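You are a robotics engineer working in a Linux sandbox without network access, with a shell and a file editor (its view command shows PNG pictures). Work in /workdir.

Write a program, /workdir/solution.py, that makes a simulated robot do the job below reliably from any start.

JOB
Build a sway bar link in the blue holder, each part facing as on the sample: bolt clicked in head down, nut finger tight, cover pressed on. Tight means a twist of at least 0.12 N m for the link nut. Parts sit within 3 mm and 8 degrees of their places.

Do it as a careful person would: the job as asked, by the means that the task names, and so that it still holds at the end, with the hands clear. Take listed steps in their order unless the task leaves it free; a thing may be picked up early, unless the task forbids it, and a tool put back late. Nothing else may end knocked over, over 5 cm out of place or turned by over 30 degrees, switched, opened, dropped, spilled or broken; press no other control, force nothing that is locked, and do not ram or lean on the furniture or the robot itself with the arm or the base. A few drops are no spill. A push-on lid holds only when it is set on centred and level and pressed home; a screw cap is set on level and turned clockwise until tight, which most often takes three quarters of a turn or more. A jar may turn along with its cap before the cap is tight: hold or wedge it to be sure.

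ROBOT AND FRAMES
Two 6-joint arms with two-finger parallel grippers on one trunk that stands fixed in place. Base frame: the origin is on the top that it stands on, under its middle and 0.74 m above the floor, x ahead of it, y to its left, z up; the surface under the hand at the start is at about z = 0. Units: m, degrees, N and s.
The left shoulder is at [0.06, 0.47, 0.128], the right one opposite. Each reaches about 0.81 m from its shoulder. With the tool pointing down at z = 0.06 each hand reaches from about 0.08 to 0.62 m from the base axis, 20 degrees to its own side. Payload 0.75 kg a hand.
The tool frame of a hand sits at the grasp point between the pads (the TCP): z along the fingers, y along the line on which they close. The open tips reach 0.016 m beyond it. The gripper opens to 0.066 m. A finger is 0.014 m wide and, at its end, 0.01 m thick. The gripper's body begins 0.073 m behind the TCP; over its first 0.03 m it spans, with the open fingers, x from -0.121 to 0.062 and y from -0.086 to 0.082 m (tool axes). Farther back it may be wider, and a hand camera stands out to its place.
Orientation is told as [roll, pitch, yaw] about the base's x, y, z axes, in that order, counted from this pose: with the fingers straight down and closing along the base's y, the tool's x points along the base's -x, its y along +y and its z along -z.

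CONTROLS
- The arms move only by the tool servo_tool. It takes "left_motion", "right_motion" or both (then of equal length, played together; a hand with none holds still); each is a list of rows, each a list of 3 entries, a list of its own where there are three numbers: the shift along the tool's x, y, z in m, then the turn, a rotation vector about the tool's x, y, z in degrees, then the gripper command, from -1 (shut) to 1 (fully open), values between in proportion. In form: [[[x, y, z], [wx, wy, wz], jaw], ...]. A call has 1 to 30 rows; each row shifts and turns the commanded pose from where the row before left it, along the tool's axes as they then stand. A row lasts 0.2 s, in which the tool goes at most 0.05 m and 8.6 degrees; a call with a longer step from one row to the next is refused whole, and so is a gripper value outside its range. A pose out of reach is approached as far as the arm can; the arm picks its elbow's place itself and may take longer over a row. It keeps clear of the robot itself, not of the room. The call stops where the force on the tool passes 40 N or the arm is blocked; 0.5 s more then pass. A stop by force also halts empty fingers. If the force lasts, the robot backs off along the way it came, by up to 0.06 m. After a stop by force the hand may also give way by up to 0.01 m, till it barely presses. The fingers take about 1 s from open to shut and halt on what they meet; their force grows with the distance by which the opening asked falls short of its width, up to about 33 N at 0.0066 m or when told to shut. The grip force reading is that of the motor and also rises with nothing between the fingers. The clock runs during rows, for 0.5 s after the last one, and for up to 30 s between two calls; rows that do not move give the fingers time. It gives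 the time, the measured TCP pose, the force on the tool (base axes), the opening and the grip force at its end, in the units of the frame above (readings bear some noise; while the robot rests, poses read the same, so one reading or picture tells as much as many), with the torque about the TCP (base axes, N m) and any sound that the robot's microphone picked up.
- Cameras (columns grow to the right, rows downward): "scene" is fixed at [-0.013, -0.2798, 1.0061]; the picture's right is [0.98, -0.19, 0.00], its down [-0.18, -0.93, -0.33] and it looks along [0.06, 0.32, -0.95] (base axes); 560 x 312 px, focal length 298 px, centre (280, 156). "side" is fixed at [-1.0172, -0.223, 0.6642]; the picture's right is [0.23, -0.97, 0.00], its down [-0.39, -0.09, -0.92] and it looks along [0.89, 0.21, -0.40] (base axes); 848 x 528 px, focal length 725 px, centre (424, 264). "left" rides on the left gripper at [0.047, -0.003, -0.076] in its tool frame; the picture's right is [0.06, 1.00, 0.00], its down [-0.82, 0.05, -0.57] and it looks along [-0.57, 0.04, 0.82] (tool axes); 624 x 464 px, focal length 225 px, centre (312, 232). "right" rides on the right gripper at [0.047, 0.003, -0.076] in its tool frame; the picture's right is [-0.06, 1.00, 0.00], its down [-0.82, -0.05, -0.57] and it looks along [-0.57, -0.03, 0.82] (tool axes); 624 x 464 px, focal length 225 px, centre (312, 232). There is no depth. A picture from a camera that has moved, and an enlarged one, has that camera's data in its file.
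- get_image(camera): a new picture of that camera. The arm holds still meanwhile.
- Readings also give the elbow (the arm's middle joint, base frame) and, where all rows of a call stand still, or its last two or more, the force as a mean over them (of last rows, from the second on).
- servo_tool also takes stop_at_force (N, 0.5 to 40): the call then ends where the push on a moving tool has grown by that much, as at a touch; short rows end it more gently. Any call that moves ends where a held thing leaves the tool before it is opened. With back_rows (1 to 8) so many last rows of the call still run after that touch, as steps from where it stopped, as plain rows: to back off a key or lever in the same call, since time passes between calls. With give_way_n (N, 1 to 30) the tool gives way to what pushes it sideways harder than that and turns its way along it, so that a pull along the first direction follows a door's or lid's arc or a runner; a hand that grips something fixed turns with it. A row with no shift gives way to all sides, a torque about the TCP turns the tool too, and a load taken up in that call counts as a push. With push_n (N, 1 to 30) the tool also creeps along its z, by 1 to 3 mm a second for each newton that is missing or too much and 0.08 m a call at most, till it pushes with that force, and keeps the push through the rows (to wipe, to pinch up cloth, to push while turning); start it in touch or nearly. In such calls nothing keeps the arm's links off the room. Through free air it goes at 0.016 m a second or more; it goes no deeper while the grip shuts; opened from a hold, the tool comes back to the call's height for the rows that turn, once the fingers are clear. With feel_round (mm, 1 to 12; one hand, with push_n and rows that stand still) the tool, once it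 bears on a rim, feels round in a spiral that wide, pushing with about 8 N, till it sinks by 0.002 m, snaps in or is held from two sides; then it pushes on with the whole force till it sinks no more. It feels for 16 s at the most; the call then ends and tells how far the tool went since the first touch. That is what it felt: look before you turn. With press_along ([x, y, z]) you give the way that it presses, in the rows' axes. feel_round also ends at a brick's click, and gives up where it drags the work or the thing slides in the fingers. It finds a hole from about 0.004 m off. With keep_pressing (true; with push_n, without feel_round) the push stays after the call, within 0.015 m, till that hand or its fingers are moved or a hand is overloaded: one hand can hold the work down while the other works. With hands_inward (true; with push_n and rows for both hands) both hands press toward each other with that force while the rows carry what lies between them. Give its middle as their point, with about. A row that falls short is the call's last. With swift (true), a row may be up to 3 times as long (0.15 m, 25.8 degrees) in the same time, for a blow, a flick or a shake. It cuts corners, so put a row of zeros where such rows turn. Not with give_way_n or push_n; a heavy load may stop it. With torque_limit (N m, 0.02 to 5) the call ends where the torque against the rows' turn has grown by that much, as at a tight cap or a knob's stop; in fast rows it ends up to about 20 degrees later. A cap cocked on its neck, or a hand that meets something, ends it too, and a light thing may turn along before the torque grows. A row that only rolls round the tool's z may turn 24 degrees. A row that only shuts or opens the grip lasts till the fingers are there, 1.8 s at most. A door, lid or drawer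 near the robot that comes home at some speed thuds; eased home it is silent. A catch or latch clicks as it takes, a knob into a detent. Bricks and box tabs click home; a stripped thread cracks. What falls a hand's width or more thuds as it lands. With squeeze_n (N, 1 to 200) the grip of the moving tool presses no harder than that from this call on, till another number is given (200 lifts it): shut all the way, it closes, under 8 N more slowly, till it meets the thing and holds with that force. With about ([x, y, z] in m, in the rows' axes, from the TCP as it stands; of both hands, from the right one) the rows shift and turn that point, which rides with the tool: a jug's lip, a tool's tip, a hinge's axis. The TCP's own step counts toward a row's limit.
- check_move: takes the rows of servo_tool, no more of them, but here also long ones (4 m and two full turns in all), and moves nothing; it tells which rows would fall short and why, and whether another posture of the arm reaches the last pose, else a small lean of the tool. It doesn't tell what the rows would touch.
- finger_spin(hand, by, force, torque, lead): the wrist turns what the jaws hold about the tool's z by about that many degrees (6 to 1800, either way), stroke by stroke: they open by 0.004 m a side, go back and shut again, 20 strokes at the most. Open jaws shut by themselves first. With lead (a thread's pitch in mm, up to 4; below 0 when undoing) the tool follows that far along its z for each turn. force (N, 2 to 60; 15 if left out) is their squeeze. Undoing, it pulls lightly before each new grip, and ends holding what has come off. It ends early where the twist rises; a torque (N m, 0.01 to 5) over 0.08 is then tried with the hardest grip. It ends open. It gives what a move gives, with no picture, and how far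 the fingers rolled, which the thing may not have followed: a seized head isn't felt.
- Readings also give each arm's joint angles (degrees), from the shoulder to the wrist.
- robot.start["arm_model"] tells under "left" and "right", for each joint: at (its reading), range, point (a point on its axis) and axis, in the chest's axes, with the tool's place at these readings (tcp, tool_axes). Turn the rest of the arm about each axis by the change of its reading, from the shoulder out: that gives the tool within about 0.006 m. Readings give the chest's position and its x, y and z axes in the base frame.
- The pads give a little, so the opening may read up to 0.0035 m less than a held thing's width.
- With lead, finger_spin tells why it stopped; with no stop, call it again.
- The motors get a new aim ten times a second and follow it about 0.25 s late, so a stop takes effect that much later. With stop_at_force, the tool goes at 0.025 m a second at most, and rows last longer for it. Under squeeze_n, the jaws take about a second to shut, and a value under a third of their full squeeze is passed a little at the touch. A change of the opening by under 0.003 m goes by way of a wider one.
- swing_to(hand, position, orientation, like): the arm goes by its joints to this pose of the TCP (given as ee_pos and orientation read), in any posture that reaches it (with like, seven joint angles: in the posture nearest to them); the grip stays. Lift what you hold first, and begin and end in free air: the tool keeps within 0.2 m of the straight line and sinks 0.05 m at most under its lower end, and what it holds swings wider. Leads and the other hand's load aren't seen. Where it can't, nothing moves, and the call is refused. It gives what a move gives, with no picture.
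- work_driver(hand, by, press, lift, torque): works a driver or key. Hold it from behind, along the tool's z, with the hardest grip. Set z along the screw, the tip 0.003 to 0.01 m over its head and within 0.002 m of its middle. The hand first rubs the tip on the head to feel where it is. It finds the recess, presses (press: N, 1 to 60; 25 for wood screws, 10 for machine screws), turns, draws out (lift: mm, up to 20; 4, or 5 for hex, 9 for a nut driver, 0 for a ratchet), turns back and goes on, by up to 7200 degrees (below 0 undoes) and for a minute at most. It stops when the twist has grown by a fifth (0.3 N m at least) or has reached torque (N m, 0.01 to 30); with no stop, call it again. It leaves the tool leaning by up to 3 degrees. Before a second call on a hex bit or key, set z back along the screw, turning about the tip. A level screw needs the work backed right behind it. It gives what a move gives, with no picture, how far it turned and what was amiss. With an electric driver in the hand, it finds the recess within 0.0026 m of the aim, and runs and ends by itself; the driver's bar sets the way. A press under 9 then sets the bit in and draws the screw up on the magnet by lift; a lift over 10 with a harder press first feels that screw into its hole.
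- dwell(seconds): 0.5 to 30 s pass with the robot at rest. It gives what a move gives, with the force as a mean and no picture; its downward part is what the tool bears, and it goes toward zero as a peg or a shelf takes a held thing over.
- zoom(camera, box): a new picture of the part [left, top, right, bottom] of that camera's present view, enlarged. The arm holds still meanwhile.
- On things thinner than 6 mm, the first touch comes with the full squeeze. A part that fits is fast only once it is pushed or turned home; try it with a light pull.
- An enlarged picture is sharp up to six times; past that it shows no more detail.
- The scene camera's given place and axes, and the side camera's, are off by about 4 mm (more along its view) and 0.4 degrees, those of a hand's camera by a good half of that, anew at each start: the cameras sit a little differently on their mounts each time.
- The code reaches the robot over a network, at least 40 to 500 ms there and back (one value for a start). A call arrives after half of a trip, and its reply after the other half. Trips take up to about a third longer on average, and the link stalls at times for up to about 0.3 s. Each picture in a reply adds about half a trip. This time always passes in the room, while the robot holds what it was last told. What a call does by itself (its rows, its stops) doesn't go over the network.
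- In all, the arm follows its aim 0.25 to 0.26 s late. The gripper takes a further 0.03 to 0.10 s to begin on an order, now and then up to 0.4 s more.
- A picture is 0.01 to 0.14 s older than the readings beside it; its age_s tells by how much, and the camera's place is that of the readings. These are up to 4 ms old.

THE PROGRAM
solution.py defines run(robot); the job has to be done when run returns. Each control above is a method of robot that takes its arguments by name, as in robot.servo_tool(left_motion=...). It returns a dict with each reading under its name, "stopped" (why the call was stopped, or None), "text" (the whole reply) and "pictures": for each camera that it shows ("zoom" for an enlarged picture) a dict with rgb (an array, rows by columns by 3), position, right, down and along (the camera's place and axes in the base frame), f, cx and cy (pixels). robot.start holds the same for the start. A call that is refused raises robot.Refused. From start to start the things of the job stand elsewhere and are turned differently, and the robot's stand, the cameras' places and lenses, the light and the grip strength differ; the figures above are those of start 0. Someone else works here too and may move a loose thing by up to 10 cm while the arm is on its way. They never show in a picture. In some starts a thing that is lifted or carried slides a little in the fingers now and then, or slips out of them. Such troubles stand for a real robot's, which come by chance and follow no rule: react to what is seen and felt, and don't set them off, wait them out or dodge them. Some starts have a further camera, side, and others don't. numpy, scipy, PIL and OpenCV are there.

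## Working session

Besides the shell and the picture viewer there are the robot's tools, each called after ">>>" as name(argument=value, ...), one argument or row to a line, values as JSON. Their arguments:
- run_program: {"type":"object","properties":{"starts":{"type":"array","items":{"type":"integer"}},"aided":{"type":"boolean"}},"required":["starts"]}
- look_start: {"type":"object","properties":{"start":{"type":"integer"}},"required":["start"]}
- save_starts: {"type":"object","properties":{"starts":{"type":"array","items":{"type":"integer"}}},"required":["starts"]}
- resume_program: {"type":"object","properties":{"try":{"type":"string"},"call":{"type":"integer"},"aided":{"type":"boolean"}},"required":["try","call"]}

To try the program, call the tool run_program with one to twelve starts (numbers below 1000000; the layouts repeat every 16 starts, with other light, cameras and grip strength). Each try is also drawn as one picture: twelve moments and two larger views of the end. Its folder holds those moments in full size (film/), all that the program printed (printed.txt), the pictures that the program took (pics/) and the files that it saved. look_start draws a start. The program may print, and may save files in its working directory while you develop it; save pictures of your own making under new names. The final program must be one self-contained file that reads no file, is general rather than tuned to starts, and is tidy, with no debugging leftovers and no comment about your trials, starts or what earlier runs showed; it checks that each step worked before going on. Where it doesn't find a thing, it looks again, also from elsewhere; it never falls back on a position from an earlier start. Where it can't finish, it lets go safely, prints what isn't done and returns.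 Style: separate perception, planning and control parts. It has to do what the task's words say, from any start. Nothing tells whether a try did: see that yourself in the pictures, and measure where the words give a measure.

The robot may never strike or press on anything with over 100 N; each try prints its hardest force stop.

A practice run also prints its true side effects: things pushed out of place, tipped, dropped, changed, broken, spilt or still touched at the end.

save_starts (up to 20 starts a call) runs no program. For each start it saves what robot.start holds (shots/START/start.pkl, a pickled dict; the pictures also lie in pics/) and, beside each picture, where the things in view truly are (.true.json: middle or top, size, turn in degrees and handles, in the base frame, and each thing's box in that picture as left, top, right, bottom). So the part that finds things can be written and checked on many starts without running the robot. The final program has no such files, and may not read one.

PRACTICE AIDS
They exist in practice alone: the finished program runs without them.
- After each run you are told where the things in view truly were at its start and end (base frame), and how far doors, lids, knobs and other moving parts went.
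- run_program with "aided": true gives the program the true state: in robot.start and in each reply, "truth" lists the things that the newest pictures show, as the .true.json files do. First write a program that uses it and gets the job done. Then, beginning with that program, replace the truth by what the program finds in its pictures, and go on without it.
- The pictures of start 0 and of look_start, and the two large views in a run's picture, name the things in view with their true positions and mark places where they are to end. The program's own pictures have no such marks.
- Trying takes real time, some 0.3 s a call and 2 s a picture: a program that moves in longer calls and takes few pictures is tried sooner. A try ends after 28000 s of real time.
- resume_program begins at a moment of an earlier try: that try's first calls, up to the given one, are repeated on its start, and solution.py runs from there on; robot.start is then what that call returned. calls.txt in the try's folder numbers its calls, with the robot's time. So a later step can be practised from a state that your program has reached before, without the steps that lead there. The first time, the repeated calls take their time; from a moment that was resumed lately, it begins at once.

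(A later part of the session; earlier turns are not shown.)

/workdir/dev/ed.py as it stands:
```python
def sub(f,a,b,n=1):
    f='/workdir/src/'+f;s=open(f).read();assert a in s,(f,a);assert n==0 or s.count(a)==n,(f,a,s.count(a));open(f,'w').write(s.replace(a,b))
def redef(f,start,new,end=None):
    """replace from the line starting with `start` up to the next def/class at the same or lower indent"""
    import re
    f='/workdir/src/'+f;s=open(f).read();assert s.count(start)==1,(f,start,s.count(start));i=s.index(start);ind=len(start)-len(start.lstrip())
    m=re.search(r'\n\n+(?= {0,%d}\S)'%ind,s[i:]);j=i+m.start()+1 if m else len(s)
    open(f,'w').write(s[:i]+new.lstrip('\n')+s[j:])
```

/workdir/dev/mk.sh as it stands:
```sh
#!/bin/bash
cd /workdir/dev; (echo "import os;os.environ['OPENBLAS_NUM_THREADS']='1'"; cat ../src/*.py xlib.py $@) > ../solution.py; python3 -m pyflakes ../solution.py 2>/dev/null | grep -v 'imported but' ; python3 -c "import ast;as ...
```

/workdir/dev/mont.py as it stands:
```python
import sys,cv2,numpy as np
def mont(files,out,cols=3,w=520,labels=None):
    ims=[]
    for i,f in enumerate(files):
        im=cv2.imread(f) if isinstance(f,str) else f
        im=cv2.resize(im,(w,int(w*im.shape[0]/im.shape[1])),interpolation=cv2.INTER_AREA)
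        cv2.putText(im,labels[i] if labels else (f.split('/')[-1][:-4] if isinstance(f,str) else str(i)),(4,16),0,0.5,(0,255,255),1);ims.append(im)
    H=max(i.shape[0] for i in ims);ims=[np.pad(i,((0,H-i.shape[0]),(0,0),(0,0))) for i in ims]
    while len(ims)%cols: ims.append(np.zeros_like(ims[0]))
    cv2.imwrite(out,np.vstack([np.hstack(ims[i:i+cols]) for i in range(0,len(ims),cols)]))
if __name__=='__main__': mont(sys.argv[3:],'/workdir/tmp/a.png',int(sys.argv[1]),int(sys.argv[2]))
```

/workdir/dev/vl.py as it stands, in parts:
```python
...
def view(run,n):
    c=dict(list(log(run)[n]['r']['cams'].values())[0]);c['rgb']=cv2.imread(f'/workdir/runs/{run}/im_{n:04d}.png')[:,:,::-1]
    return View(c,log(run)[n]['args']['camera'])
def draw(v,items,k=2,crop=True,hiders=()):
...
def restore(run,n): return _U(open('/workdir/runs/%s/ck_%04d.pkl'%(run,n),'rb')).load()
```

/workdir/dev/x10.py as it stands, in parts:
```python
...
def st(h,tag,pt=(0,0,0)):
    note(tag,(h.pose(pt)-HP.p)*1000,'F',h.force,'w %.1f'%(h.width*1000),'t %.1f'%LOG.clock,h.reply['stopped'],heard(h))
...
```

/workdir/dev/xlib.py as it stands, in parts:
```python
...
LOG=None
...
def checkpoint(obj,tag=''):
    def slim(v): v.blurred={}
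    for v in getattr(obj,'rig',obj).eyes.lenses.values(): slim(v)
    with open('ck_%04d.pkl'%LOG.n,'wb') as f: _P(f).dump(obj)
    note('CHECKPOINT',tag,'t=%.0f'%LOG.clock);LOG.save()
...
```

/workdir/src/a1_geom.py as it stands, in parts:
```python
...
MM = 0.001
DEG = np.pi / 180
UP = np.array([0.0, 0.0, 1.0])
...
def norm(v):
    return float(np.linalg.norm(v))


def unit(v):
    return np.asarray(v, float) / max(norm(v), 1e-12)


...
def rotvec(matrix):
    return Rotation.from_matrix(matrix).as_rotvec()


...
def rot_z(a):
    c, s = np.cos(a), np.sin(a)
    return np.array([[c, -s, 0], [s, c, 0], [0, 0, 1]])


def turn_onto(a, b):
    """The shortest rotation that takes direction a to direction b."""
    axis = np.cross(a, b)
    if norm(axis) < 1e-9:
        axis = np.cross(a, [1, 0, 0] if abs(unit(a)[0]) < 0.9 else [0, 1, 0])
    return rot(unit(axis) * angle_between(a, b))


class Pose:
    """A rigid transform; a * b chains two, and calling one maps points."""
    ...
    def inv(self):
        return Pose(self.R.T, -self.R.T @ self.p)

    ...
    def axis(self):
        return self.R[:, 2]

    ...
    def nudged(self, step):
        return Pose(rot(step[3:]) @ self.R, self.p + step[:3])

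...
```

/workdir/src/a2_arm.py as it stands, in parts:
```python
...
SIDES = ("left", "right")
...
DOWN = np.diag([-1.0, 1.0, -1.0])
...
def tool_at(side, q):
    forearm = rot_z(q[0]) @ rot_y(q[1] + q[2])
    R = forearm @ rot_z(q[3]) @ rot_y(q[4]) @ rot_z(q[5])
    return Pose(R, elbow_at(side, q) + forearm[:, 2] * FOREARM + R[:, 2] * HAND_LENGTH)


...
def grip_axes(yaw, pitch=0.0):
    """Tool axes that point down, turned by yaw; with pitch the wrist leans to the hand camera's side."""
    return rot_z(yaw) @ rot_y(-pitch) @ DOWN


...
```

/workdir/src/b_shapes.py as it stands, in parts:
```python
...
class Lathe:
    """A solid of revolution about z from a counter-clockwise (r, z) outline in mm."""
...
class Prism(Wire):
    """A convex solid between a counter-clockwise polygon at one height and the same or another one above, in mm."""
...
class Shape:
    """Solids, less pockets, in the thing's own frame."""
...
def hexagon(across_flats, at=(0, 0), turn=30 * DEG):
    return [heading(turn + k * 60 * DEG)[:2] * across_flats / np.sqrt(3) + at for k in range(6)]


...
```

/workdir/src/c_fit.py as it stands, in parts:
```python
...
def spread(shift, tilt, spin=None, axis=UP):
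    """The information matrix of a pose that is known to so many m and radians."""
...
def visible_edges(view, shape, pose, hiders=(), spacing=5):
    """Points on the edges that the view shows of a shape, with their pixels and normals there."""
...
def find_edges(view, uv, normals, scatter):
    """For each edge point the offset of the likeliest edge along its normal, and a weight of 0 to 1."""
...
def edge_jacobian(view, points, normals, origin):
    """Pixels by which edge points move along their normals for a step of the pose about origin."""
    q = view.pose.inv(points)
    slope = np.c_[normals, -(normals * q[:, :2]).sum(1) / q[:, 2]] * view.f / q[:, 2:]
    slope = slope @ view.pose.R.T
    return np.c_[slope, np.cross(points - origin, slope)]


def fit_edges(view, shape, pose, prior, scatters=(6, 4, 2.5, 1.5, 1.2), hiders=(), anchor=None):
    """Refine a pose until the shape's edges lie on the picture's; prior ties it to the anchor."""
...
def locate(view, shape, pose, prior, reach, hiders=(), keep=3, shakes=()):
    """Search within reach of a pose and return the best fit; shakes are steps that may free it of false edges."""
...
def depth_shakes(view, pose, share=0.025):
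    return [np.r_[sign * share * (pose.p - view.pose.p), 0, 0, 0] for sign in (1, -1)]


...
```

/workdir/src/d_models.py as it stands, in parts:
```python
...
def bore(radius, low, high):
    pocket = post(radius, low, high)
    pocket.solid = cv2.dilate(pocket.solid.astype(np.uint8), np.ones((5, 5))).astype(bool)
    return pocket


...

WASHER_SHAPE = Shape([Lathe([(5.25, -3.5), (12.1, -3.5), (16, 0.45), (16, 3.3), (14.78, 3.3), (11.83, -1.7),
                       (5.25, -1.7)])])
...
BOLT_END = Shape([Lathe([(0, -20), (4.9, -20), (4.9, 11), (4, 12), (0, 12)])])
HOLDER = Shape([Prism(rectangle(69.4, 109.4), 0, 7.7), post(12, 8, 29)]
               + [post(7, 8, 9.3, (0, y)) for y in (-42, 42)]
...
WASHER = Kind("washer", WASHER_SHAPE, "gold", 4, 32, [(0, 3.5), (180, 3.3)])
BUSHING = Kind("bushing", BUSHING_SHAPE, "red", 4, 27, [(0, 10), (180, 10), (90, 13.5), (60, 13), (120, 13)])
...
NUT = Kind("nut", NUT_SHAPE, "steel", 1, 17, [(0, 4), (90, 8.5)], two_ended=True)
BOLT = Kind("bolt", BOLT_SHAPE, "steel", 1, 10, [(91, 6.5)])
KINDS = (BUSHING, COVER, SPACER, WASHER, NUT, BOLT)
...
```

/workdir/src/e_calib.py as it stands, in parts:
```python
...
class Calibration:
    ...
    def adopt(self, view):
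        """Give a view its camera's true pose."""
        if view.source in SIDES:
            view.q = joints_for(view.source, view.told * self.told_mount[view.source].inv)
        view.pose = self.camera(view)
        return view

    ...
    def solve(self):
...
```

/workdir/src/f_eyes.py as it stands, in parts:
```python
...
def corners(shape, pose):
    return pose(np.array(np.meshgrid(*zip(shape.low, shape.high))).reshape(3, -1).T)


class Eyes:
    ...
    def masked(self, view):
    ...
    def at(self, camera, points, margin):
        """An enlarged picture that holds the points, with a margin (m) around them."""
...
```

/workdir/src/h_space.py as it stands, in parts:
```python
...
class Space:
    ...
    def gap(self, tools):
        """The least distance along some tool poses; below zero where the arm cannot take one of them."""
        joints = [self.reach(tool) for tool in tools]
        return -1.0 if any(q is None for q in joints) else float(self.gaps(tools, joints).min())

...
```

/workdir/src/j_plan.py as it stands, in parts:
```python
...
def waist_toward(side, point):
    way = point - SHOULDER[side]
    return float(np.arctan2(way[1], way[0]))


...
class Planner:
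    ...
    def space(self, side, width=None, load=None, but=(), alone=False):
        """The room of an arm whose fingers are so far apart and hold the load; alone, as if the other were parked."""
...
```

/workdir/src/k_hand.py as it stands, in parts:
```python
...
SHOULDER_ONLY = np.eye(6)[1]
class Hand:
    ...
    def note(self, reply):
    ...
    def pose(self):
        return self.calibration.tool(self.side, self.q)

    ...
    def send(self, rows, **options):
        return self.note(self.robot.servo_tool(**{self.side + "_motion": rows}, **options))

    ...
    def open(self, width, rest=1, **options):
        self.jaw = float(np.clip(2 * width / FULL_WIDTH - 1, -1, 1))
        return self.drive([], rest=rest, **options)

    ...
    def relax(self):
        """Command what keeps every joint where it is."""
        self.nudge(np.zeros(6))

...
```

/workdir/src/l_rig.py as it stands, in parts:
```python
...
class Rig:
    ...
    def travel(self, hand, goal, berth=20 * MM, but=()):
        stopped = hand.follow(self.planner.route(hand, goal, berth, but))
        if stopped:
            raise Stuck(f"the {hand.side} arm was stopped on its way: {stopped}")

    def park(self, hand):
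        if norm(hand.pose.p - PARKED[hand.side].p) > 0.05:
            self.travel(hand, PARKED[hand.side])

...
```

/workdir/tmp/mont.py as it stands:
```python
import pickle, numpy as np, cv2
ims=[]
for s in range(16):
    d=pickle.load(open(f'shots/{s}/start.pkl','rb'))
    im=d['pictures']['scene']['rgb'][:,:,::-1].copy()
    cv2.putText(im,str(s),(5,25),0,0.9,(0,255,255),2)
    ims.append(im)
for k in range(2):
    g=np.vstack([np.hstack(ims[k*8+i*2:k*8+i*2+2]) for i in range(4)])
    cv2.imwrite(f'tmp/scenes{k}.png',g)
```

View /workdir/tmp/a.png

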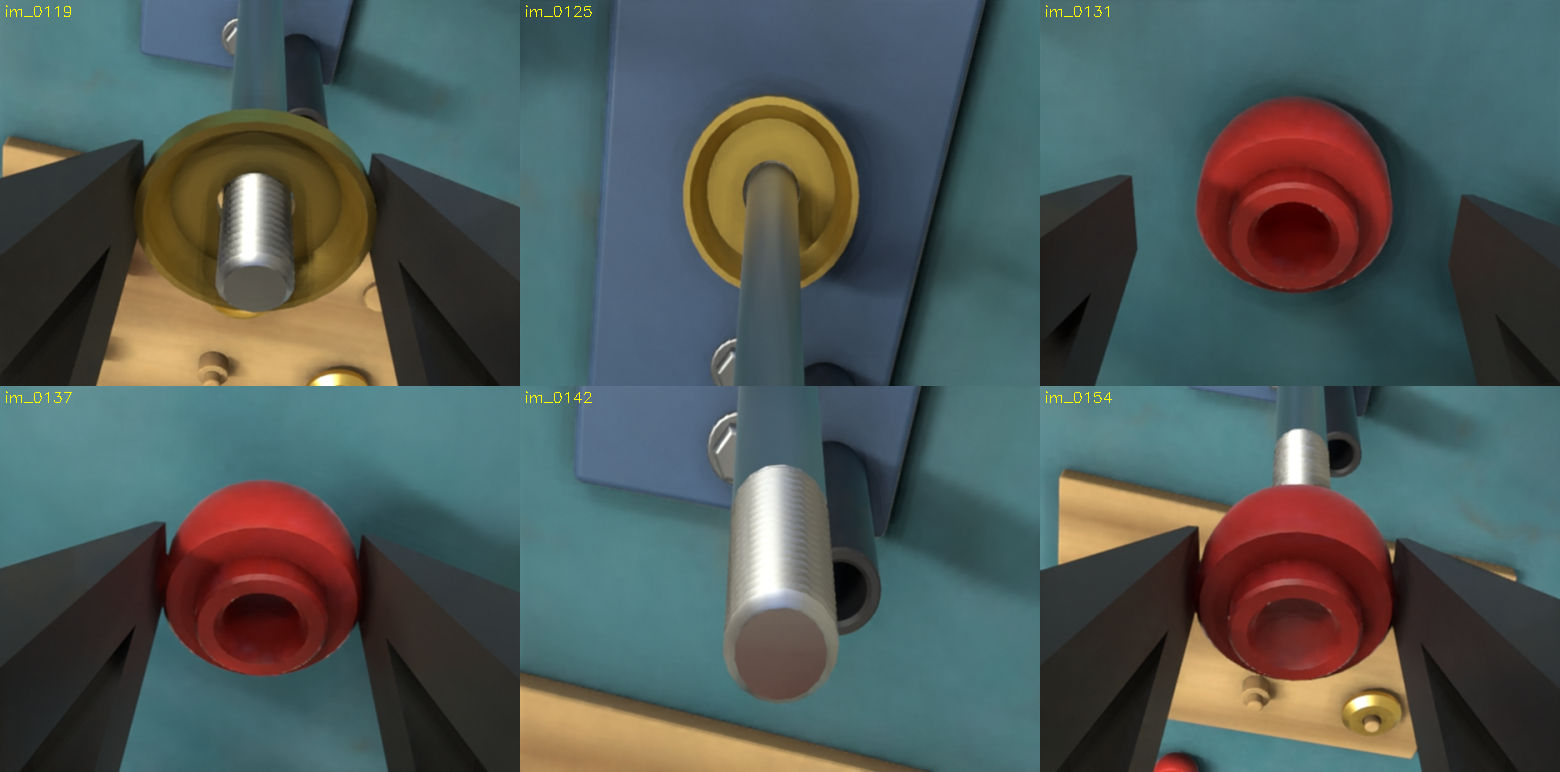

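```bash
cd /workdir/dev; cat > x12.py <<'EOF'
def main(robot):
    rig=restore('016_start29',95);sc=rig.scene;out=[]
    for x in rig.hands.values(): x.sounds=[];x.drift=np.zeros(6)
    for side in SIDES:
        h=rig.hands[side];h.open(0.066)
        parts=[p for p in sc.parts if (p.pose.p[1]>-0.02)==(side=='left') and not (side=='right' and p.kind in (WASHER,BUSHING))]+sc.stack[:1]
        for p in parts:
            P=p.pose.p if p.kind is not BOLT else p.pose.p+0.07*UP
            for turn,pitch in ((0,0),(100,15),(-100,15),(170,0),(-60,-20),(20,30)):
                R=grip_axes(waist_toward(side,P)+turn*DEG,pitch*DEG)
                g=Pose(R,P-R[:,2]*(0.035+(p.kind.half if p.kind is not BOLT else 0.005))-R[:,0]*0.008)
                if rig.planner.space(side).gap([g])<0.008: continue
                try: rig.travel(h,g,12*MM)
                except Stuck as e: continue
                v=rig.eyes.at(side,corners(p.kind.shape if p.kind is not BOLT else BOLT_END,Pose(p.pose.R,P)),6*MM)
                out.append((id(p),p.kind.name,p.pose.R,P,LOG.n,side))
        rig.park(h)
    pickle.dump(out,open('views.pkl','wb'));checkpoint(rig)
EOF
./mk.sh x12.py
```

```text
(no output)
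```

>>> resume_program(
  try="016_start29",
  call=95,
)

```text
start 29: the program ran to its end; ended at 422 s after 85 calls; force stops 0; side effects: none; picture: runs/020_start29/film.png
truly, at the start (base frame, m): dished washer middle [0.233, 0.13, 0.023], turned -92.0 degrees; red bushing middle [0.256, 0.005, 0.01], turned -126.0 degrees; red bushing middle [0.072, -0.188, 0.029], turned -95.0 degrees; dished washer middle [0.196, -0.263, 0.018], turned -95.0 degrees; black spacer middle [0.14, -0.095, 0.036], turned 139.0 degrees; dished washer middle [0.137, -0.193, 0.023], turned -95.0 degrees; red bushing middle [0.092, -0.344, 0.01], turned -20.0 degrees; red bushing middle [0.298, 0.128, 0.029], turned -92.0 degrees; dished washer middle [0.17, 0.197, 0.018], turned -92.0 degrees; long link bolt middle [0.3, 0.193, 0.091], turned -92.0 degrees; link nut middle [0.067, -0.253, 0.023], turned -95.0 degrees; yellow nut cover middle [0.203, 0.028, 0.009], turned 169.0 degrees; sample link middle [0.34, -0.14, 0.094], turned -90.0 degrees; sample sign middle [0.34, -0.265, 0.023], turned -90.0 degrees; washer fluid jug middle [0.54, -0.52, 0.135], turned -82.0 degrees; bolt board middle [0.234, 0.165, 0.017], turned -92.0 degrees
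truly, at the end (base frame, m): dished washer middle [0.233, 0.129, 0.023], turned -92.0 degrees; red bushing middle [0.331, -0.03, 0.01], turned -126.0 degrees; red bushing middle [0.072, -0.188, 0.029], turned -95.0 degrees; dished washer middle [0.196, -0.263, 0.018], turned -95.0 degrees; black spacer middle [0.14, -0.095, 0.036], turned 139.0 degrees; dished washer middle [0.137, -0.193, 0.023], turned -95.0 degrees; red bushing middle [0.092, -0.344, 0.01], turned -20.0 degrees; red bushing middle [0.298, 0.127, 0.029], turned -92.0 degrees; dished washer middle [0.171, 0.197, 0.018], turned -92.0 degrees; long link bolt middle [0.12, -0.05, 0.104], turned 146.0 degrees; link nut middle [0.067, -0.253, 0.023], turned -95.0 degrees; yellow nut cover middle [0.203, 0.028, 0.009], turned 169.0 degrees; washer fluid jug middle [0.54, -0.52, 0.135], turned -82.0 degrees; sample sign middle [0.34, -0.265, 0.023], turned -90.0 degrees; nut board middle [0.134, -0.228, 0.013], turned -95.0 degrees; grease tube middle [0.54, 0.31, 0.075], turned -96.0 degrees
```

```bash
cd /workdir/dev; cat ../runs/020_start29/notes.txt; cat > g25.py <<'EOF'
from vl import *
run='020_start29';V=pickle.load(open(f'../runs/{run}/views.pkl','rb'));n=int(sorted(glob.glob(f'../runs/{run}/ck_*'))[-1][-8:-4]);rig=restore(run,n)
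K={k.name:k for k in KINDS};groups={}
for i,name,R,P,n,side in V: groups.setdefault((i,side),[]).append((name,R,P,n,side))
OBS={};ims=[]
for key,G in groups.items():
    kind=K[G[0][0]];sh=BOLT_END if kind is BOLT else kind.shape;fs=[]
    for name,R,P,n,side in G:
        v=rig.eyes.masked(rig.calibration.adopt(view(run,n)));st=Pose(R if abs(R[2,2])>0.9 and (kind in(WASHER,NUT) or P[2]>0.02) else None,P)
        f=max((locate(v,sh,st*Pose(rot_z(a*DEG)),spread(8*MM,3*DEG,20*DEG),8*MM,keep=2,shakes=depth_shakes(v,st,0.03)) for a in ((0,20,40) if kind is NUT else (0,))),key=lambda f:f.score);fs.append((v,f))
    A=[np.eye(3)-np.outer(unit(f.pose.p-v.pose.p),unit(f.pose.p-v.pose.p)) for v,f in fs];X=np.linalg.solve(sum(A),sum(a@f.pose.p for a,(v,f) in zip(A,fs)))
    print(kind.name,key[1],X*1000,'res',np.array([norm(a@(X-f.pose.p))*1000 for a,(v,f) in zip(A,fs)]),'scale',np.round([norm(X-v.pose.p)/norm(f.pose.p-v.pose.p) for v,f in fs],3).tolist(),np.array([f.score for v,f in fs]))
    OBS[key]=(kind.name,X,[(G[i][3],f.pose.R,f.pose.p) for i,(v,f) in enumerate(fs)]);ims+=[draw(v,[(sh,f.pose)]) for v,f in fs[:2]]
pickle.dump(OBS,open('../tmp/obs.pkl','wb'));mont(ims,'../tmp/a.png',6,260)
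EOF
OPENBLAS_NUM_THREADS=1 python3 g25.py
```

```text
[180] CHECKPOINT  t=422
bushing left [297.86 126.87  30.2 ] res [0.28 0.32 0.37 0.32 0.17] scale [1.025, 1.03, 1.026, 1.024, 1.022] [0.6  0.57 0.61 0.57 0.58]
washer left [232.86 129.35  24.11] res [0.21 0.16 0.2  0.28 0.06] scale [1.022, 1.022, 1.021, 1.026, 1.019] [0.71 0.68 0.75 0.72 0.67]
washer left [170.61 196.76  18.83] res [0.27 0.32 0.45 0.33 0.06] scale [1.02, 1.022, 1.021, 1.023, 1.018] [0.64 0.63 0.7  0.66 0.6 ]
bushing left [255.36   4.51  10.78] res [1.45 0.71 2.93 2.11] scale [1.039, 1.038, 1.01, 0.996] [0.55 0.65 0.04 0.04]
cover left [202.99  28.35  10.3 ] res [0.12 0.26 0.28 0.15] scale [1.032, 1.034, 1.029, 1.028] [0.76 0.63 0.7  0.58]
bolt left [125.79 -59.21 166.67] res [0.] scale [1.1] [0.6]
nut right [  68.08 -251.73   23.07] res [0.24 0.11 0.14 0.09 0.06] scale [1.005, 1.007, 1.006, 0.999, 1.005] [0.61 0.57 0.61 0.53 0.55]
spacer right [139.99 -93.48  34.38] res [0.36 0.84 0.65] scale [1.06, 1.043, 1.055] [0.64 0.62 0.6 ]
bolt right [119.73 -49.29 174.98] res [0.09 0.15 0.2  0.12 0.1 ] scale [0.991, 0.99, 0.992, 0.99, 0.984] [0.61 0.65 0.54 0.71 0.6 ]
```

```bash
cd /workdir/dev; cat > g26.py <<'EOF'
from vl import *
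from scipy.spatial import cKDTree
run='020_start29';rig=restore(run,180);OBS=pickle.load(open('../tmp/obs.pkl','rb'))
def jointfit(make,x0,groups,free,sc=(4,3,2,1.5,1.2,1.2)):
    x=dict(x0);obs=[]
    for gi,(name,X,fs) in enumerate(groups):
        for n,R,p in fs:
            v=rig.eyes.masked(rig.calibration.adopt(view(run,n)));v.blind[:]=False;ray=unit(p-v.pose.p)
            R=turn_onto(R[:,2],UP*np.sign(R[2,2]))@R
            obs.append([v,Pose(R,v.pose.p+ray*((X-v.pose.p)@ray)),gi])
    G=[g[1].copy() for g in groups];n=len(free);m=n+6*len(obs)+3*len(G)
    for s in sc:
        sh=make(x);rows=[];shs=[make({**x,k:x[k]+0.02}) for k in free]
        for i,(v,po,gi) in enumerate(obs):
            P,uv,nr=visible_edges(v,sh,po,spacing=3);f,w=find_edges(v,uv,nr,s)
            J=np.zeros((len(P),m));J[:,n+6*i:n+6*i+6]=edge_jacobian(v,P,nr,po.p)
            for j,k in enumerate(free):
                P2,uv2,n2=visible_edges(v,shs[j],po,spacing=3)
                d,ix=cKDTree(np.c_[P2,n2*0.002]).query(np.c_[P,nr*0.002])
                dd=((uv2[ix]-uv)*(nr+n2[ix])/2).sum(1)/0.02;dd[d>0.0006]=0;dd[np.abs(dd)>2*v.f/v.pose.inv(po.p)[2]*MM]=0;J[:,j]=dd
            rows.append((J,f,w*30/len(P)/0.35**2))
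        J,f,w=(np.concatenate(z) for z in zip(*rows));st=np.zeros(m)
        A=[];b=[]
        for j,k in enumerate(free): a=np.zeros(m);a[j]=1;A.append(a);b.append(x0[k]-x[k])
        for i,(v,po,gi) in enumerate(obs):
            for c in range(3):
                a=np.zeros(m);a[n+6*i+c]=1/0.0003;a[n+6*len(obs)+3*gi+c]=-1/0.0003;A.append(a);b.append((G[gi][c]-po.p[c])/0.0003)
                a=np.zeros(m);a[n+6*i+3+c]=1/(0.5*DEG if c<2 else 5*DEG);A.append(a);b.append(rotvec(turn_onto(po.axis,UP*np.sign(po.axis[2])))[c]*a.max())
        A=np.array(A);b=np.array(b)
        for _ in range(8):
            W=w/(1+((f-J@st)/(0.6*s))**2)**2;H=J.T@(J*W[:,None])+A.T@A;st=np.linalg.solve(H,J.T@(W*f)+A.T@b)
        for j,k in enumerate(free): x[k]+=st[j]
        for i,o in enumerate(obs): o[1]=o[1].nudged(st[n+6*i:n+6*i+6])
        for gi in range(len(G)): G[gi]+=st[n+6*len(obs)+3*gi:][:3]
    sd=np.sqrt(np.diag(np.linalg.inv(H)))[:n]
    print({k:(round(float(x[k]),2),round(float(s),2)) for k,s in zip(free,sd)},np.array(G)*1000,np.array([fit_edges(v,make(x),po,spread(1*MM,DEG),(1.5,1.2)).score for v,po,gi in obs]))
    return [draw(v,[(make(x),po)]) for v,po,gi in obs]
def grp(name): return [(a,b,[f for f in c if f[0] not in BAD]) for a,b,c in OBS.values() if a==name and len(c)>1]
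BAD=[];ims=[]
k=1.021
ims+=jointfit(lambda x:Shape([Lathe([(x['a'],-3.5),(x['b'],-3.5),(x['R'],x['z1']),(x['R'],x['z2']),(x['c'],x['z2']),(x['d'],x['z3']),(x['a'],x['z3'])])]),dict(a=5.25*k,b=12.1*k,R=16*k,z1=.53,z2=3.44,c=14.78*k,d=11.83*k,z3=-1.66),grp('washer'),['a','b','R','z1','z2','c','d','z3'])[::3]
k=1.025;g=grp('bushing');g[1]=(g[1][0],np.array([.2557,.0058,.0112]),g[1][2][:2])
ims+=jointfit(lambda x:Shape([Lathe([(x['a'],-10),(x['b'],-10),(x['c'],x['zc']),(x['R'],x['z1']),(x['R'],x['z2']),(x['d'],x['z3']),(x['n'],x['z3']),(x['n'],x['top']-.5),(x['n']-.45,x['top']),(x['e'],x['top']),(x['h'],x['top']-2),(x['h'],-8)],crease=48*DEG)]),dict(a=6.37*k,b=10.2*k,c=12.73*k,zc=-5.9,R=13.5*k,z1=-2.4,z2=4.4,d=12.7*k,z3=5.9,n=8.63*k,top=10.4,e=6.1*k,h=5.4*k),g,['a','b','c','R','z2','d','z3','n','top','e','h'])[::2]
k=1.03
ims+=jointfit(lambda x:Shape([Lathe([(10.5,-8.5),(x['R'],-8.5),(x['R'],x['z1']),(x['a'],x['z2']),(0,x['z2']),(0,6),(10.5,6)])]),dict(R=12.5*k,z1=7.3,a=11.05*k,z2=8.8),grp('cover'),['R','z1','a','z2'])[::2]
ims+=jointfit(lambda x:Shape([Lathe([(x['a'],-27.5),(x['R'],-27.5),(x['R'],x['z']),(x['a'],x['z'])])]),dict(a=5.35,R=7.87,z=29),grp('spacer'),['a','R','z'])
ims+=jointfit(lambda x:Shape([Lathe([(0,-20),(x['R'],-20),(x['R'],x['z']),(x['a'],12),(0,12)])]),dict(a=3.97,R=4.86,z=11),grp('bolt'),['a','R','z'])[::2]
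ims+=jointfit(lambda x:Shape([Prism(hexagon(x['w']),-4,x['z'])],[bore(x['a'],-4,x['z'])]),dict(w=17.08,z=4,a=5.4),grp('nut'),['w','z','a'])[::3]
mont(ims,'../tmp/a.png',6,266)
EOF
OPENBLAS_NUM_THREADS=1 python3 g26.py
```

```text
{'a': (5.37, 0.01), 'b': (12.39, 0.02), 'R': (16.34, 0.03), 'z1': (0.52, 0.03), 'z2': (3.46, 0.03), 'c': (15.08, 0.03), 'd': (12.08, 0.02), 'z3': (-1.52, 0.04)} [[232.87 129.35  24.17]
 [170.64 196.71  18.85]] [0.71 0.69 0.78 0.72 0.69 0.64 0.63 0.73 0.66 0.6 ]
{'a': (6.52, 0.02), 'b': (10.43, 0.02), 'c': (12.94, 0.03), 'R': (13.86, 0.03), 'z2': (4.94, 0.05), 'd': (13.09, 0.03), 'z3': (5.87, 0.06), 'n': (8.89, 0.02), 'top': (10.36, 0.07), 'e': (6.25, 0.03), 'h': (5.16, 0.02)} [[297.91 126.83  30.54]
 [255.65   4.94  12.36]] [0.65 0.6  0.68 0.58 0.65 0.62 0.7 ]
{'R': (12.91, 0.03), 'z1': (6.85, 0.06), 'a': (11.4, 0.03), 'z2': (8.32, 0.06)} [[203.    28.31  10.53]] [0.78 0.71 0.75 0.7 ]
{'a': (5.29, 0.03), 'R': (7.94, 0.02), 'z': (27.63, 0.27)} [[139.97 -93.54  35.67]] [0.67 0.37 0.57]
{'a': (3.89, 0.01), 'R': (4.86, 0.01), 'z': (10.73, 0.03)} [[119.7  -49.25 175.11]] [0.64 0.73 0.58 0.75 0.68]
{'w': (17.08, 0.04), 'z': (4.06, 0.03), 'a': (5.37, 0.01)} [[  68.03 -251.72   22.97]] [0.64 0.57 0.63 0.53 0.55]
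```

View /workdir/tmp/a.png

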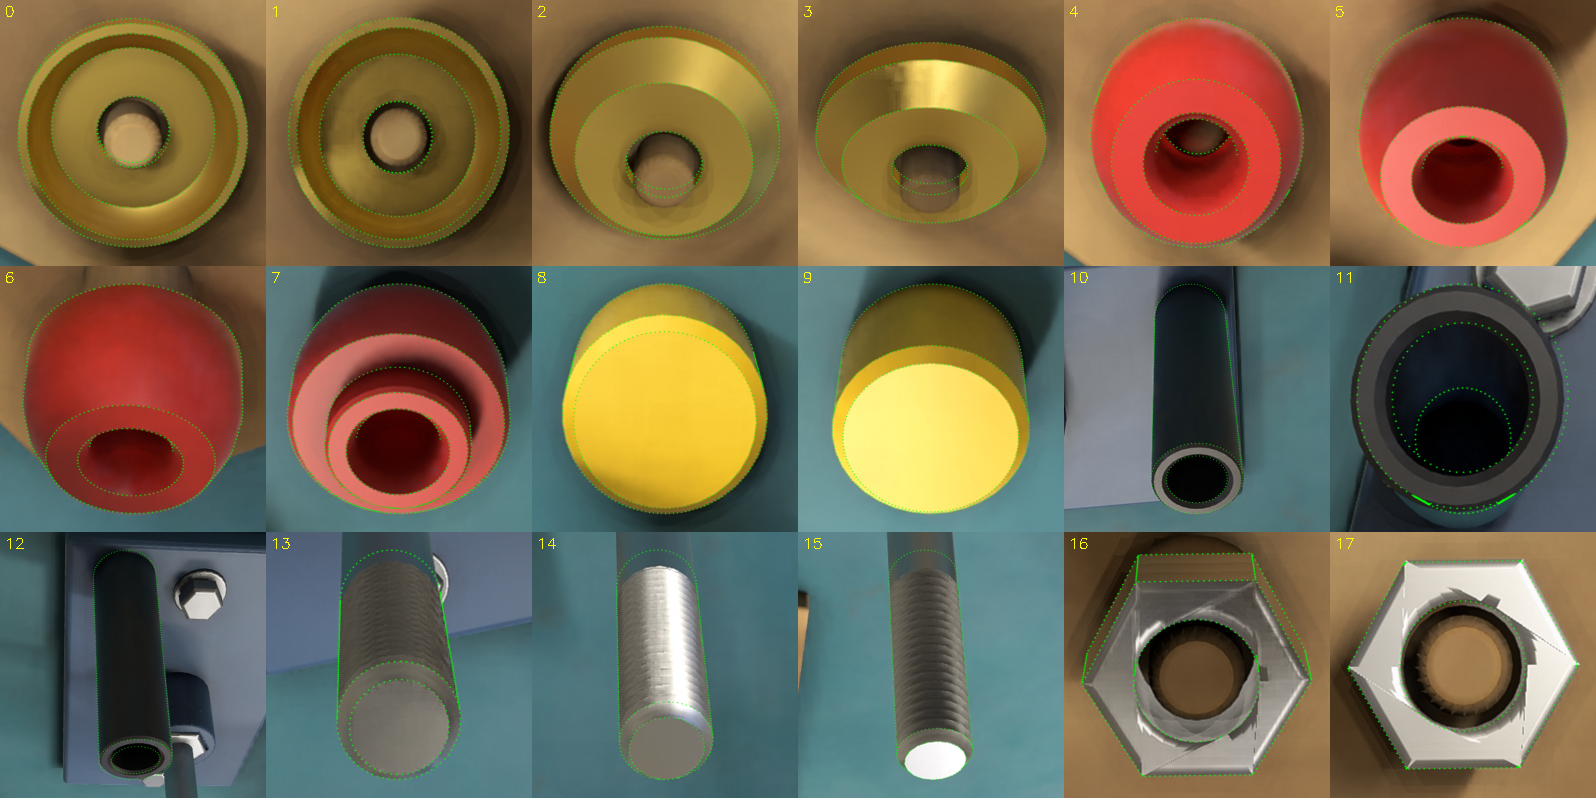

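```bash
cd /workdir/dev; python3 - <<'EOF'
s=open('g26.py').read();s=s[:s.index('BAD=[]')]+'''BAD=[];ims=[]
ims+=jointfit(lambda x:Shape([Lathe([(x['a'],-27.5),(x['b'],-27.5),(x['R'],-26.9),(x['R'],x['z']-0.6),(x['b'],x['z']),(x['a'],x['z'])])]),dict(a=5.3,R=7.87,b=7.3,z=27.6),grp('spacer'),['a','R','b','z'])
ims+=jointfit(lambda x:Shape([Lathe([(0,x['l']),(x['R'],x['l']),(x['R'],x['z']),(x['a'],12),(0,12)])]),dict(a=3.9,R=4.86,z=10.73,l=-18),grp('bolt'),['a','R','z','l'])[::2]
mont(ims,'../tmp/a.png',6,266)
'''
open('g27.py','w').write(s)
EOF
OPENBLAS_NUM_THREADS=1 python3 g27.py
```

```text
{'a': (5.39, 0.02), 'R': (8.02, 0.02), 'b': (7.56, 0.03), 'z': (27.44, 0.25)} [[140.04 -93.74  35.7 ]] [0.53 0.73 0.6 ]
{'a': (3.89, 0.01), 'R': (4.87, 0.01), 'z': (10.73, 0.03), 'l': (-16.56, 0.12)} [[119.73 -49.25 175.1 ]] [0.68 0.77 0.66 0.76 0.72]
```

```bash
cd /workdir/dev; cat > e2.py <<'EOF'
from ed import *
s=open('/workdir/src/d_models.py').read()
a=s.index('WASHER_SHAPE =');b=s.index('HOLDER = ')
s=s[:a]+'''WASHER_SHAPE = Shape([Lathe([(5.37, -3.5), (12.39, -3.5), (16.34, 0.52), (16.34, 3.46), (15.08, 3.46), (12.08, -1.52),
                             (5.37, -1.52)])])
BUSHING_SHAPE = Shape([Lathe([(6.52, -10.2), (10.43, -10.2), (12.94, -6.1), (13.86, -2.6), (13.86, 4.74), (13.09, 5.67),
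                              (8.89, 5.67), (8.89, 9.66), (8.44, 10.16), (6.25, 10.16), (5.2, 8.2), (5.2, -8.2)],
                             crease=48 * DEG)])
SPACER_SHAPE = Shape([Lathe([(5.39, -27.5), (7.56, -27.5), (8.02, -26.9), (8.02, 26.9), (7.56, 27.5), (5.39, 27.5)])])
COVER_SHAPE = Shape([Lathe([(10.5, -8.4), (12.91, -8.4), (12.91, 6.95), (11.4, 8.4), (0, 8.4), (0, 6), (10.5, 6)])])
NUT_SHAPE = Shape([Prism(hexagon(17.08), -4, 4)], [bore(5.37, -4, 4)])
BOLT_SHAPE = Shape([Prism(hexagon(16), -82, -75.6),
                    Lathe([(0, -75.6), (5, -75.6), (5, 53.4), (4.87, 53.5), (4.87, 80.73), (3.89, 82), (0, 82)])])
BOLT_END = Shape([Lathe([(0, -16.6), (4.87, -16.6), (4.87, 10.73), (3.89, 12), (0, 12)])])
'''+s[b:]
open('/workdir/src/d_models.py','w').write(s)
EOF
python3 e2.py; cat > x11.py <<'EOF'
def main(robot):
    rig=restore('016_start29',95);sc=rig.scene;h=rig.hands['left'];h.sounds=[];h.drift=np.zeros(6)
    rig.travel(h,Pose(grip_axes(-80*DEG,10*DEG),(0.2,-0.03,0.21)));h.relax();a0=h.aim.copy();q0=h.q.copy();p0=h.pose.p;note(a0/DEG)
    def go(*legs):
        J=[h.aim]
        for a,n in legs: J+=list(np.linspace(J[-1],a,n+1))[1:]
        P=[tool_at('left',q) for q in J];M=[x.inv*y for x,y in zip(P,P[1:])]
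        h.send([[m.p.tolist(),(rotvec(m.R)/DEG).tolist(),h.jaw] for m in M]);h.aim=J[-1]
    def swing(a):
        pose=tool_at('left',a);ang=Rotation.from_matrix(pose.R@DOWN).as_euler('xyz',degrees=True)
        h.note(robot.swing_to(hand='left',position=pose.p.tolist(),orientation=ang.tolist(),like=[float(a) for a in h.reply['left_joint angles']]));h.aim=a
    def series(tag,f,n):
        X=[];t=LOG.clock
        for k in range(n): f(k);X.append(np.r_[(h.q-q0)/DEG,(h.pose.p-p0)*1000])
        X=np.array(X);note(tag,'dt %.1f'%((LOG.clock-t)/n),'\n',X,'\n sd',X.std(0))
    e=SHOULDER_ONLY*DEG
    series('1row',lambda k:go((a0+e*0.05*(k%2),1)),12)
    series('6row',lambda k:go((a0+e*0.3*(k%2),6)),12)
    series('swing small',lambda k:swing(a0+e*0.3*(k%2)),10)
    d=np.array([1,2,1,1,1,1])*DEG
    series('swing big',lambda k:(swing(a0-d),swing(a0+e*1.2)),6)
    series('sink',lambda k:(go((a0-e*2.5,3)),go((a0+e*1.2,8))),8)
EOF
./mk.sh x11.py
```

```text
(no output)
```

>>> resume_program(
  try="016_start29",
  call=95,
)

```text
start 29: the program ran to its end; ended at 295 s after 64 calls; force stops 0; side effects: none; picture: runs/021_start29/film.png
truly, at the start (base frame, m): dished washer middle [0.233, 0.13, 0.023], turned -92.0 degrees; red bushing middle [0.256, 0.005, 0.01], turned -126.0 degrees; red bushing middle [0.072, -0.188, 0.029], turned -95.0 degrees; dished washer middle [0.196, -0.263, 0.018], turned -95.0 degrees; black spacer middle [0.14, -0.095, 0.036], turned 139.0 degrees; dished washer middle [0.137, -0.193, 0.023], turned -95.0 degrees; red bushing middle [0.092, -0.344, 0.01], turned -20.0 degrees; red bushing middle [0.298, 0.128, 0.029], turned -92.0 degrees; dished washer middle [0.17, 0.197, 0.018], turned -92.0 degrees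; long link bolt middle [0.3, 0.193, 0.091], turned -92.0 degrees; link nut middle [0.067, -0.253, 0.023], turned -95.0 degrees; yellow nut cover middle [0.203, 0.028, 0.009], turned 169.0 degrees; sample link middle [0.34, -0.14, 0.094], turned -90.0 degrees; sample sign middle [0.34, -0.265, 0.023], turned -90.0 degrees; washer fluid jug middle [0.54, -0.52, 0.135], turned -82.0 degrees; bolt board middle [0.234, 0.165, 0.017], turned -92.0 degrees
truly, at the end (base frame, m): dished washer middle [0.233, 0.129, 0.023], turned -92.0 degrees; red bushing middle [0.256, 0.005, 0.01], turned -126.0 degrees; red bushing middle [0.072, -0.188, 0.029], turned -95.0 degrees; dished washer middle [0.196, -0.263, 0.018], turned -95.0 degrees; black spacer middle [0.14, -0.095, 0.036], turned 139.0 degrees; dished washer middle [0.137, -0.193, 0.023], turned -95.0 degrees; red bushing middle [0.092, -0.344, 0.01], turned -20.0 degrees; red bushing middle [0.298, 0.127, 0.029], turned -92.0 degrees; dished washer middle [0.171, 0.197, 0.018], turned -92.0 degrees; long link bolt middle [0.12, -0.05, 0.104], turned 146.0 degrees; link nut middle [0.067, -0.253, 0.023], turned -95.0 degrees; yellow nut cover middle [0.203, 0.028, 0.009], turned 169.0 degrees; sample link middle [0.34, -0.14, 0.094], turned -90.0 degrees; bolt board middle [0.234, 0.164, 0.017], turned -92.0 degrees; nut board middle [0.134, -0.228, 0.013], turned -95.0 degrees; washer fluid jug middle [0.54, -0.52, 0.135], turned -82.0 degrees
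```

```bash
cd /workdir; cat runs/021_start29/notes.txt
```

```text
[97] [-73.85  24.86  56.07  -1.26  87.21   5.15]
[109] 1row dt 1.1 
 [[ 0.01 -0.08  0.13 -0.01 -0.14  0.02  0.1   0.    0.1 ]
 [ 0.01 -0.1   0.08  0.01  0.12  0.01 -0.1   0.8   0.4 ]
 [ 0.02 -0.16 -0.1  -0.01  0.16  0.01  0.    0.5   1.9 ]
 [ 0.02 -0.12 -0.24 -0.01  0.26  0.01  0.    0.4   2.3 ]
 [ 0.01 -0.09 -0.33 -0.01  0.32  0.    0.    0.3   2.5 ]
 [ 0.02 -0.17 -0.22 -0.02  0.19  0.01  0.    0.3   2.7 ]
 [ 0.02 -0.17 -0.24 -0.02  0.21  0.01  0.    0.3   2.8 ]
 [ 0.02 -0.13 -0.3  -0.01  0.33  0.01  0.    0.5   2.7 ]
 [ 0.02 -0.23 -0.04 -0.01  0.17  0.01 -0.1   0.8   2.2 ]
 [ 0.02 -0.23 -0.04 -0.01  0.17  0.01 -0.1   0.8   2.2 ]
 [ 0.02 -0.23 -0.06 -0.01  0.19  0.01 -0.1   0.8   2.3 ]
 [ 0.03 -0.18 -0.21 -0.01  0.3   0.02  0.    0.7   2.7 ]] 
 sd [0.   0.05 0.14 0.01 0.12 0.   0.06 0.25 0.85]
[121] 6row dt 2.1 
 [[ 0.03 -0.29 -0.06 -0.02  0.15  0.03  0.    0.8   2.9 ]
 [ 0.05 -0.27 -0.14 -0.04  0.    0.05  0.3   0.1   3.2 ]
 [ 0.05 -0.29 -0.12 -0.04  0.01  0.05  0.3   0.2   3.3 ]
 [ 0.06 -0.33 -0.06 -0.04  0.09  0.05  0.2   0.7   3.3 ]
 [ 0.03 -0.36 -0.09 -0.03  0.15  0.02 -0.1   0.8   3.7 ]
 [ 0.02 -0.34 -0.02 -0.04 -0.04  0.02  0.    0.3   3.2 ]
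 [ 0.02 -0.43  0.06 -0.03  0.07  0.02 -0.2   1.    3.5 ]
 [ 0.06 -0.43  0.06 -0.06 -0.23  0.06  0.3   0.1   3.7 ]
 [ 0.03 -0.39 -0.04 -0.03  0.13  0.02 -0.1   0.9   3.7 ]
 [ 0.03 -0.44  0.09 -0.05 -0.14  0.03  0.    0.4   3.6 ]
 [ 0.02 -0.43  0.13 -0.02  0.1   0.01 -0.3   1.3   3.1 ]
 [ 0.05 -0.4  -0.17 -0.03  0.28  0.04  0.    1.1   4.5 ]] 
 sd [0.01 0.06 0.09 0.01 0.13 0.01 0.19 0.39 0.4 ]
[131] swing small dt 1.1 
 [[ 0.05 -0.39 -0.25 -0.03  0.34  0.03  0.    1.1   4.8 ]
 [ 0.05 -0.48 -0.11 -0.04  0.2   0.04  0.    1.1   4.9 ]
 [ 0.02 -0.42 -0.21  0.07  0.32  0.01  0.1   1.2   4.8 ]
 [ 0.02 -0.51 -0.04  0.06  0.15  0.01  0.1   1.2   4.8 ]
 [ 0.02 -0.42 -0.18  0.07  0.3   0.01  0.1   1.2   4.7 ]
 [ 0.02 -0.46 -0.04  0.07  0.19  0.01  0.1   1.3   4.3 ]
 [ 0.02 -0.53  0.26  0.06 -0.14  0.01  0.1   1.1   3.4 ]
 [ 0.02 -0.52  0.27  0.06 -0.16  0.01  0.1   1.    3.2 ]
 [ 0.05 -0.5   0.15 -0.02  0.25  0.04 -0.2   2.    3.5 ]
 [ 0.03 -0.5   0.16  0.06 -0.07  0.02  0.2   1.    3.6 ]] 
 sd [0.01 0.04 0.18 0.04 0.18 0.01 0.1  0.28 0.66]
[143] swing big dt 2.4 
 [[-0.16 -0.74  0.02  0.13 -0.4  -0.17 -0.9  -0.49  6.8 ]
 [-0.19 -0.56 -0.25  0.06 -0.1  -0.2  -1.4  -0.59  6.6 ]
 [-0.09 -0.98  0.39 -0.1  -0.7  -0.08 -1.1  -0.19  7.1 ]
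 [-0.11 -0.76 -0.02 -0.09 -0.41 -0.11 -1.1  -0.69  7.3 ]
 [-0.06 -0.54 -0.31 -0.08 -0.24 -0.07 -0.6  -1.09  6.9 ]
 [-0.18 -0.75  0.08  0.14 -0.35 -0.19 -1.1  -0.19  6.5 ]] 
 sd [0.05 0.15 0.23 0.1  0.18 0.05 0.24 0.31 0.27]
[159] sink dt 4.1 
 [[ 0.05 -0.88  0.36  0.13 -0.19  0.03  0.4   1.8   6.  ]
 [ 0.06 -0.56  0.64  0.07 -0.48 -0.04  0.5   1.1   1.7 ]
 [ 0.07 -0.62  0.36  0.13 -0.45  0.06  0.9   0.6   3.8 ]
 [ 0.04 -0.9   1.12  0.15 -0.94 -0.06  0.5   1.4   2.2 ]
 [ 0.1  -0.68  0.63  0.13 -0.76  0.    1.3   0.5   3.  ]
 [ 0.09 -0.67  1.    0.16 -0.84 -0.    1.1   1.2   0.8 ]
 [ 0.09 -0.58  0.99  0.16 -0.92 -0.    1.2   0.8   0.1 ]
 [ 0.22 -0.79  1.22  0.12 -1.04  0.13  2.1   1.6   0.7 ]] 
 sd [0.05 0.12 0.32 0.03 0.28 0.06 0.53 0.44 1.82]
```

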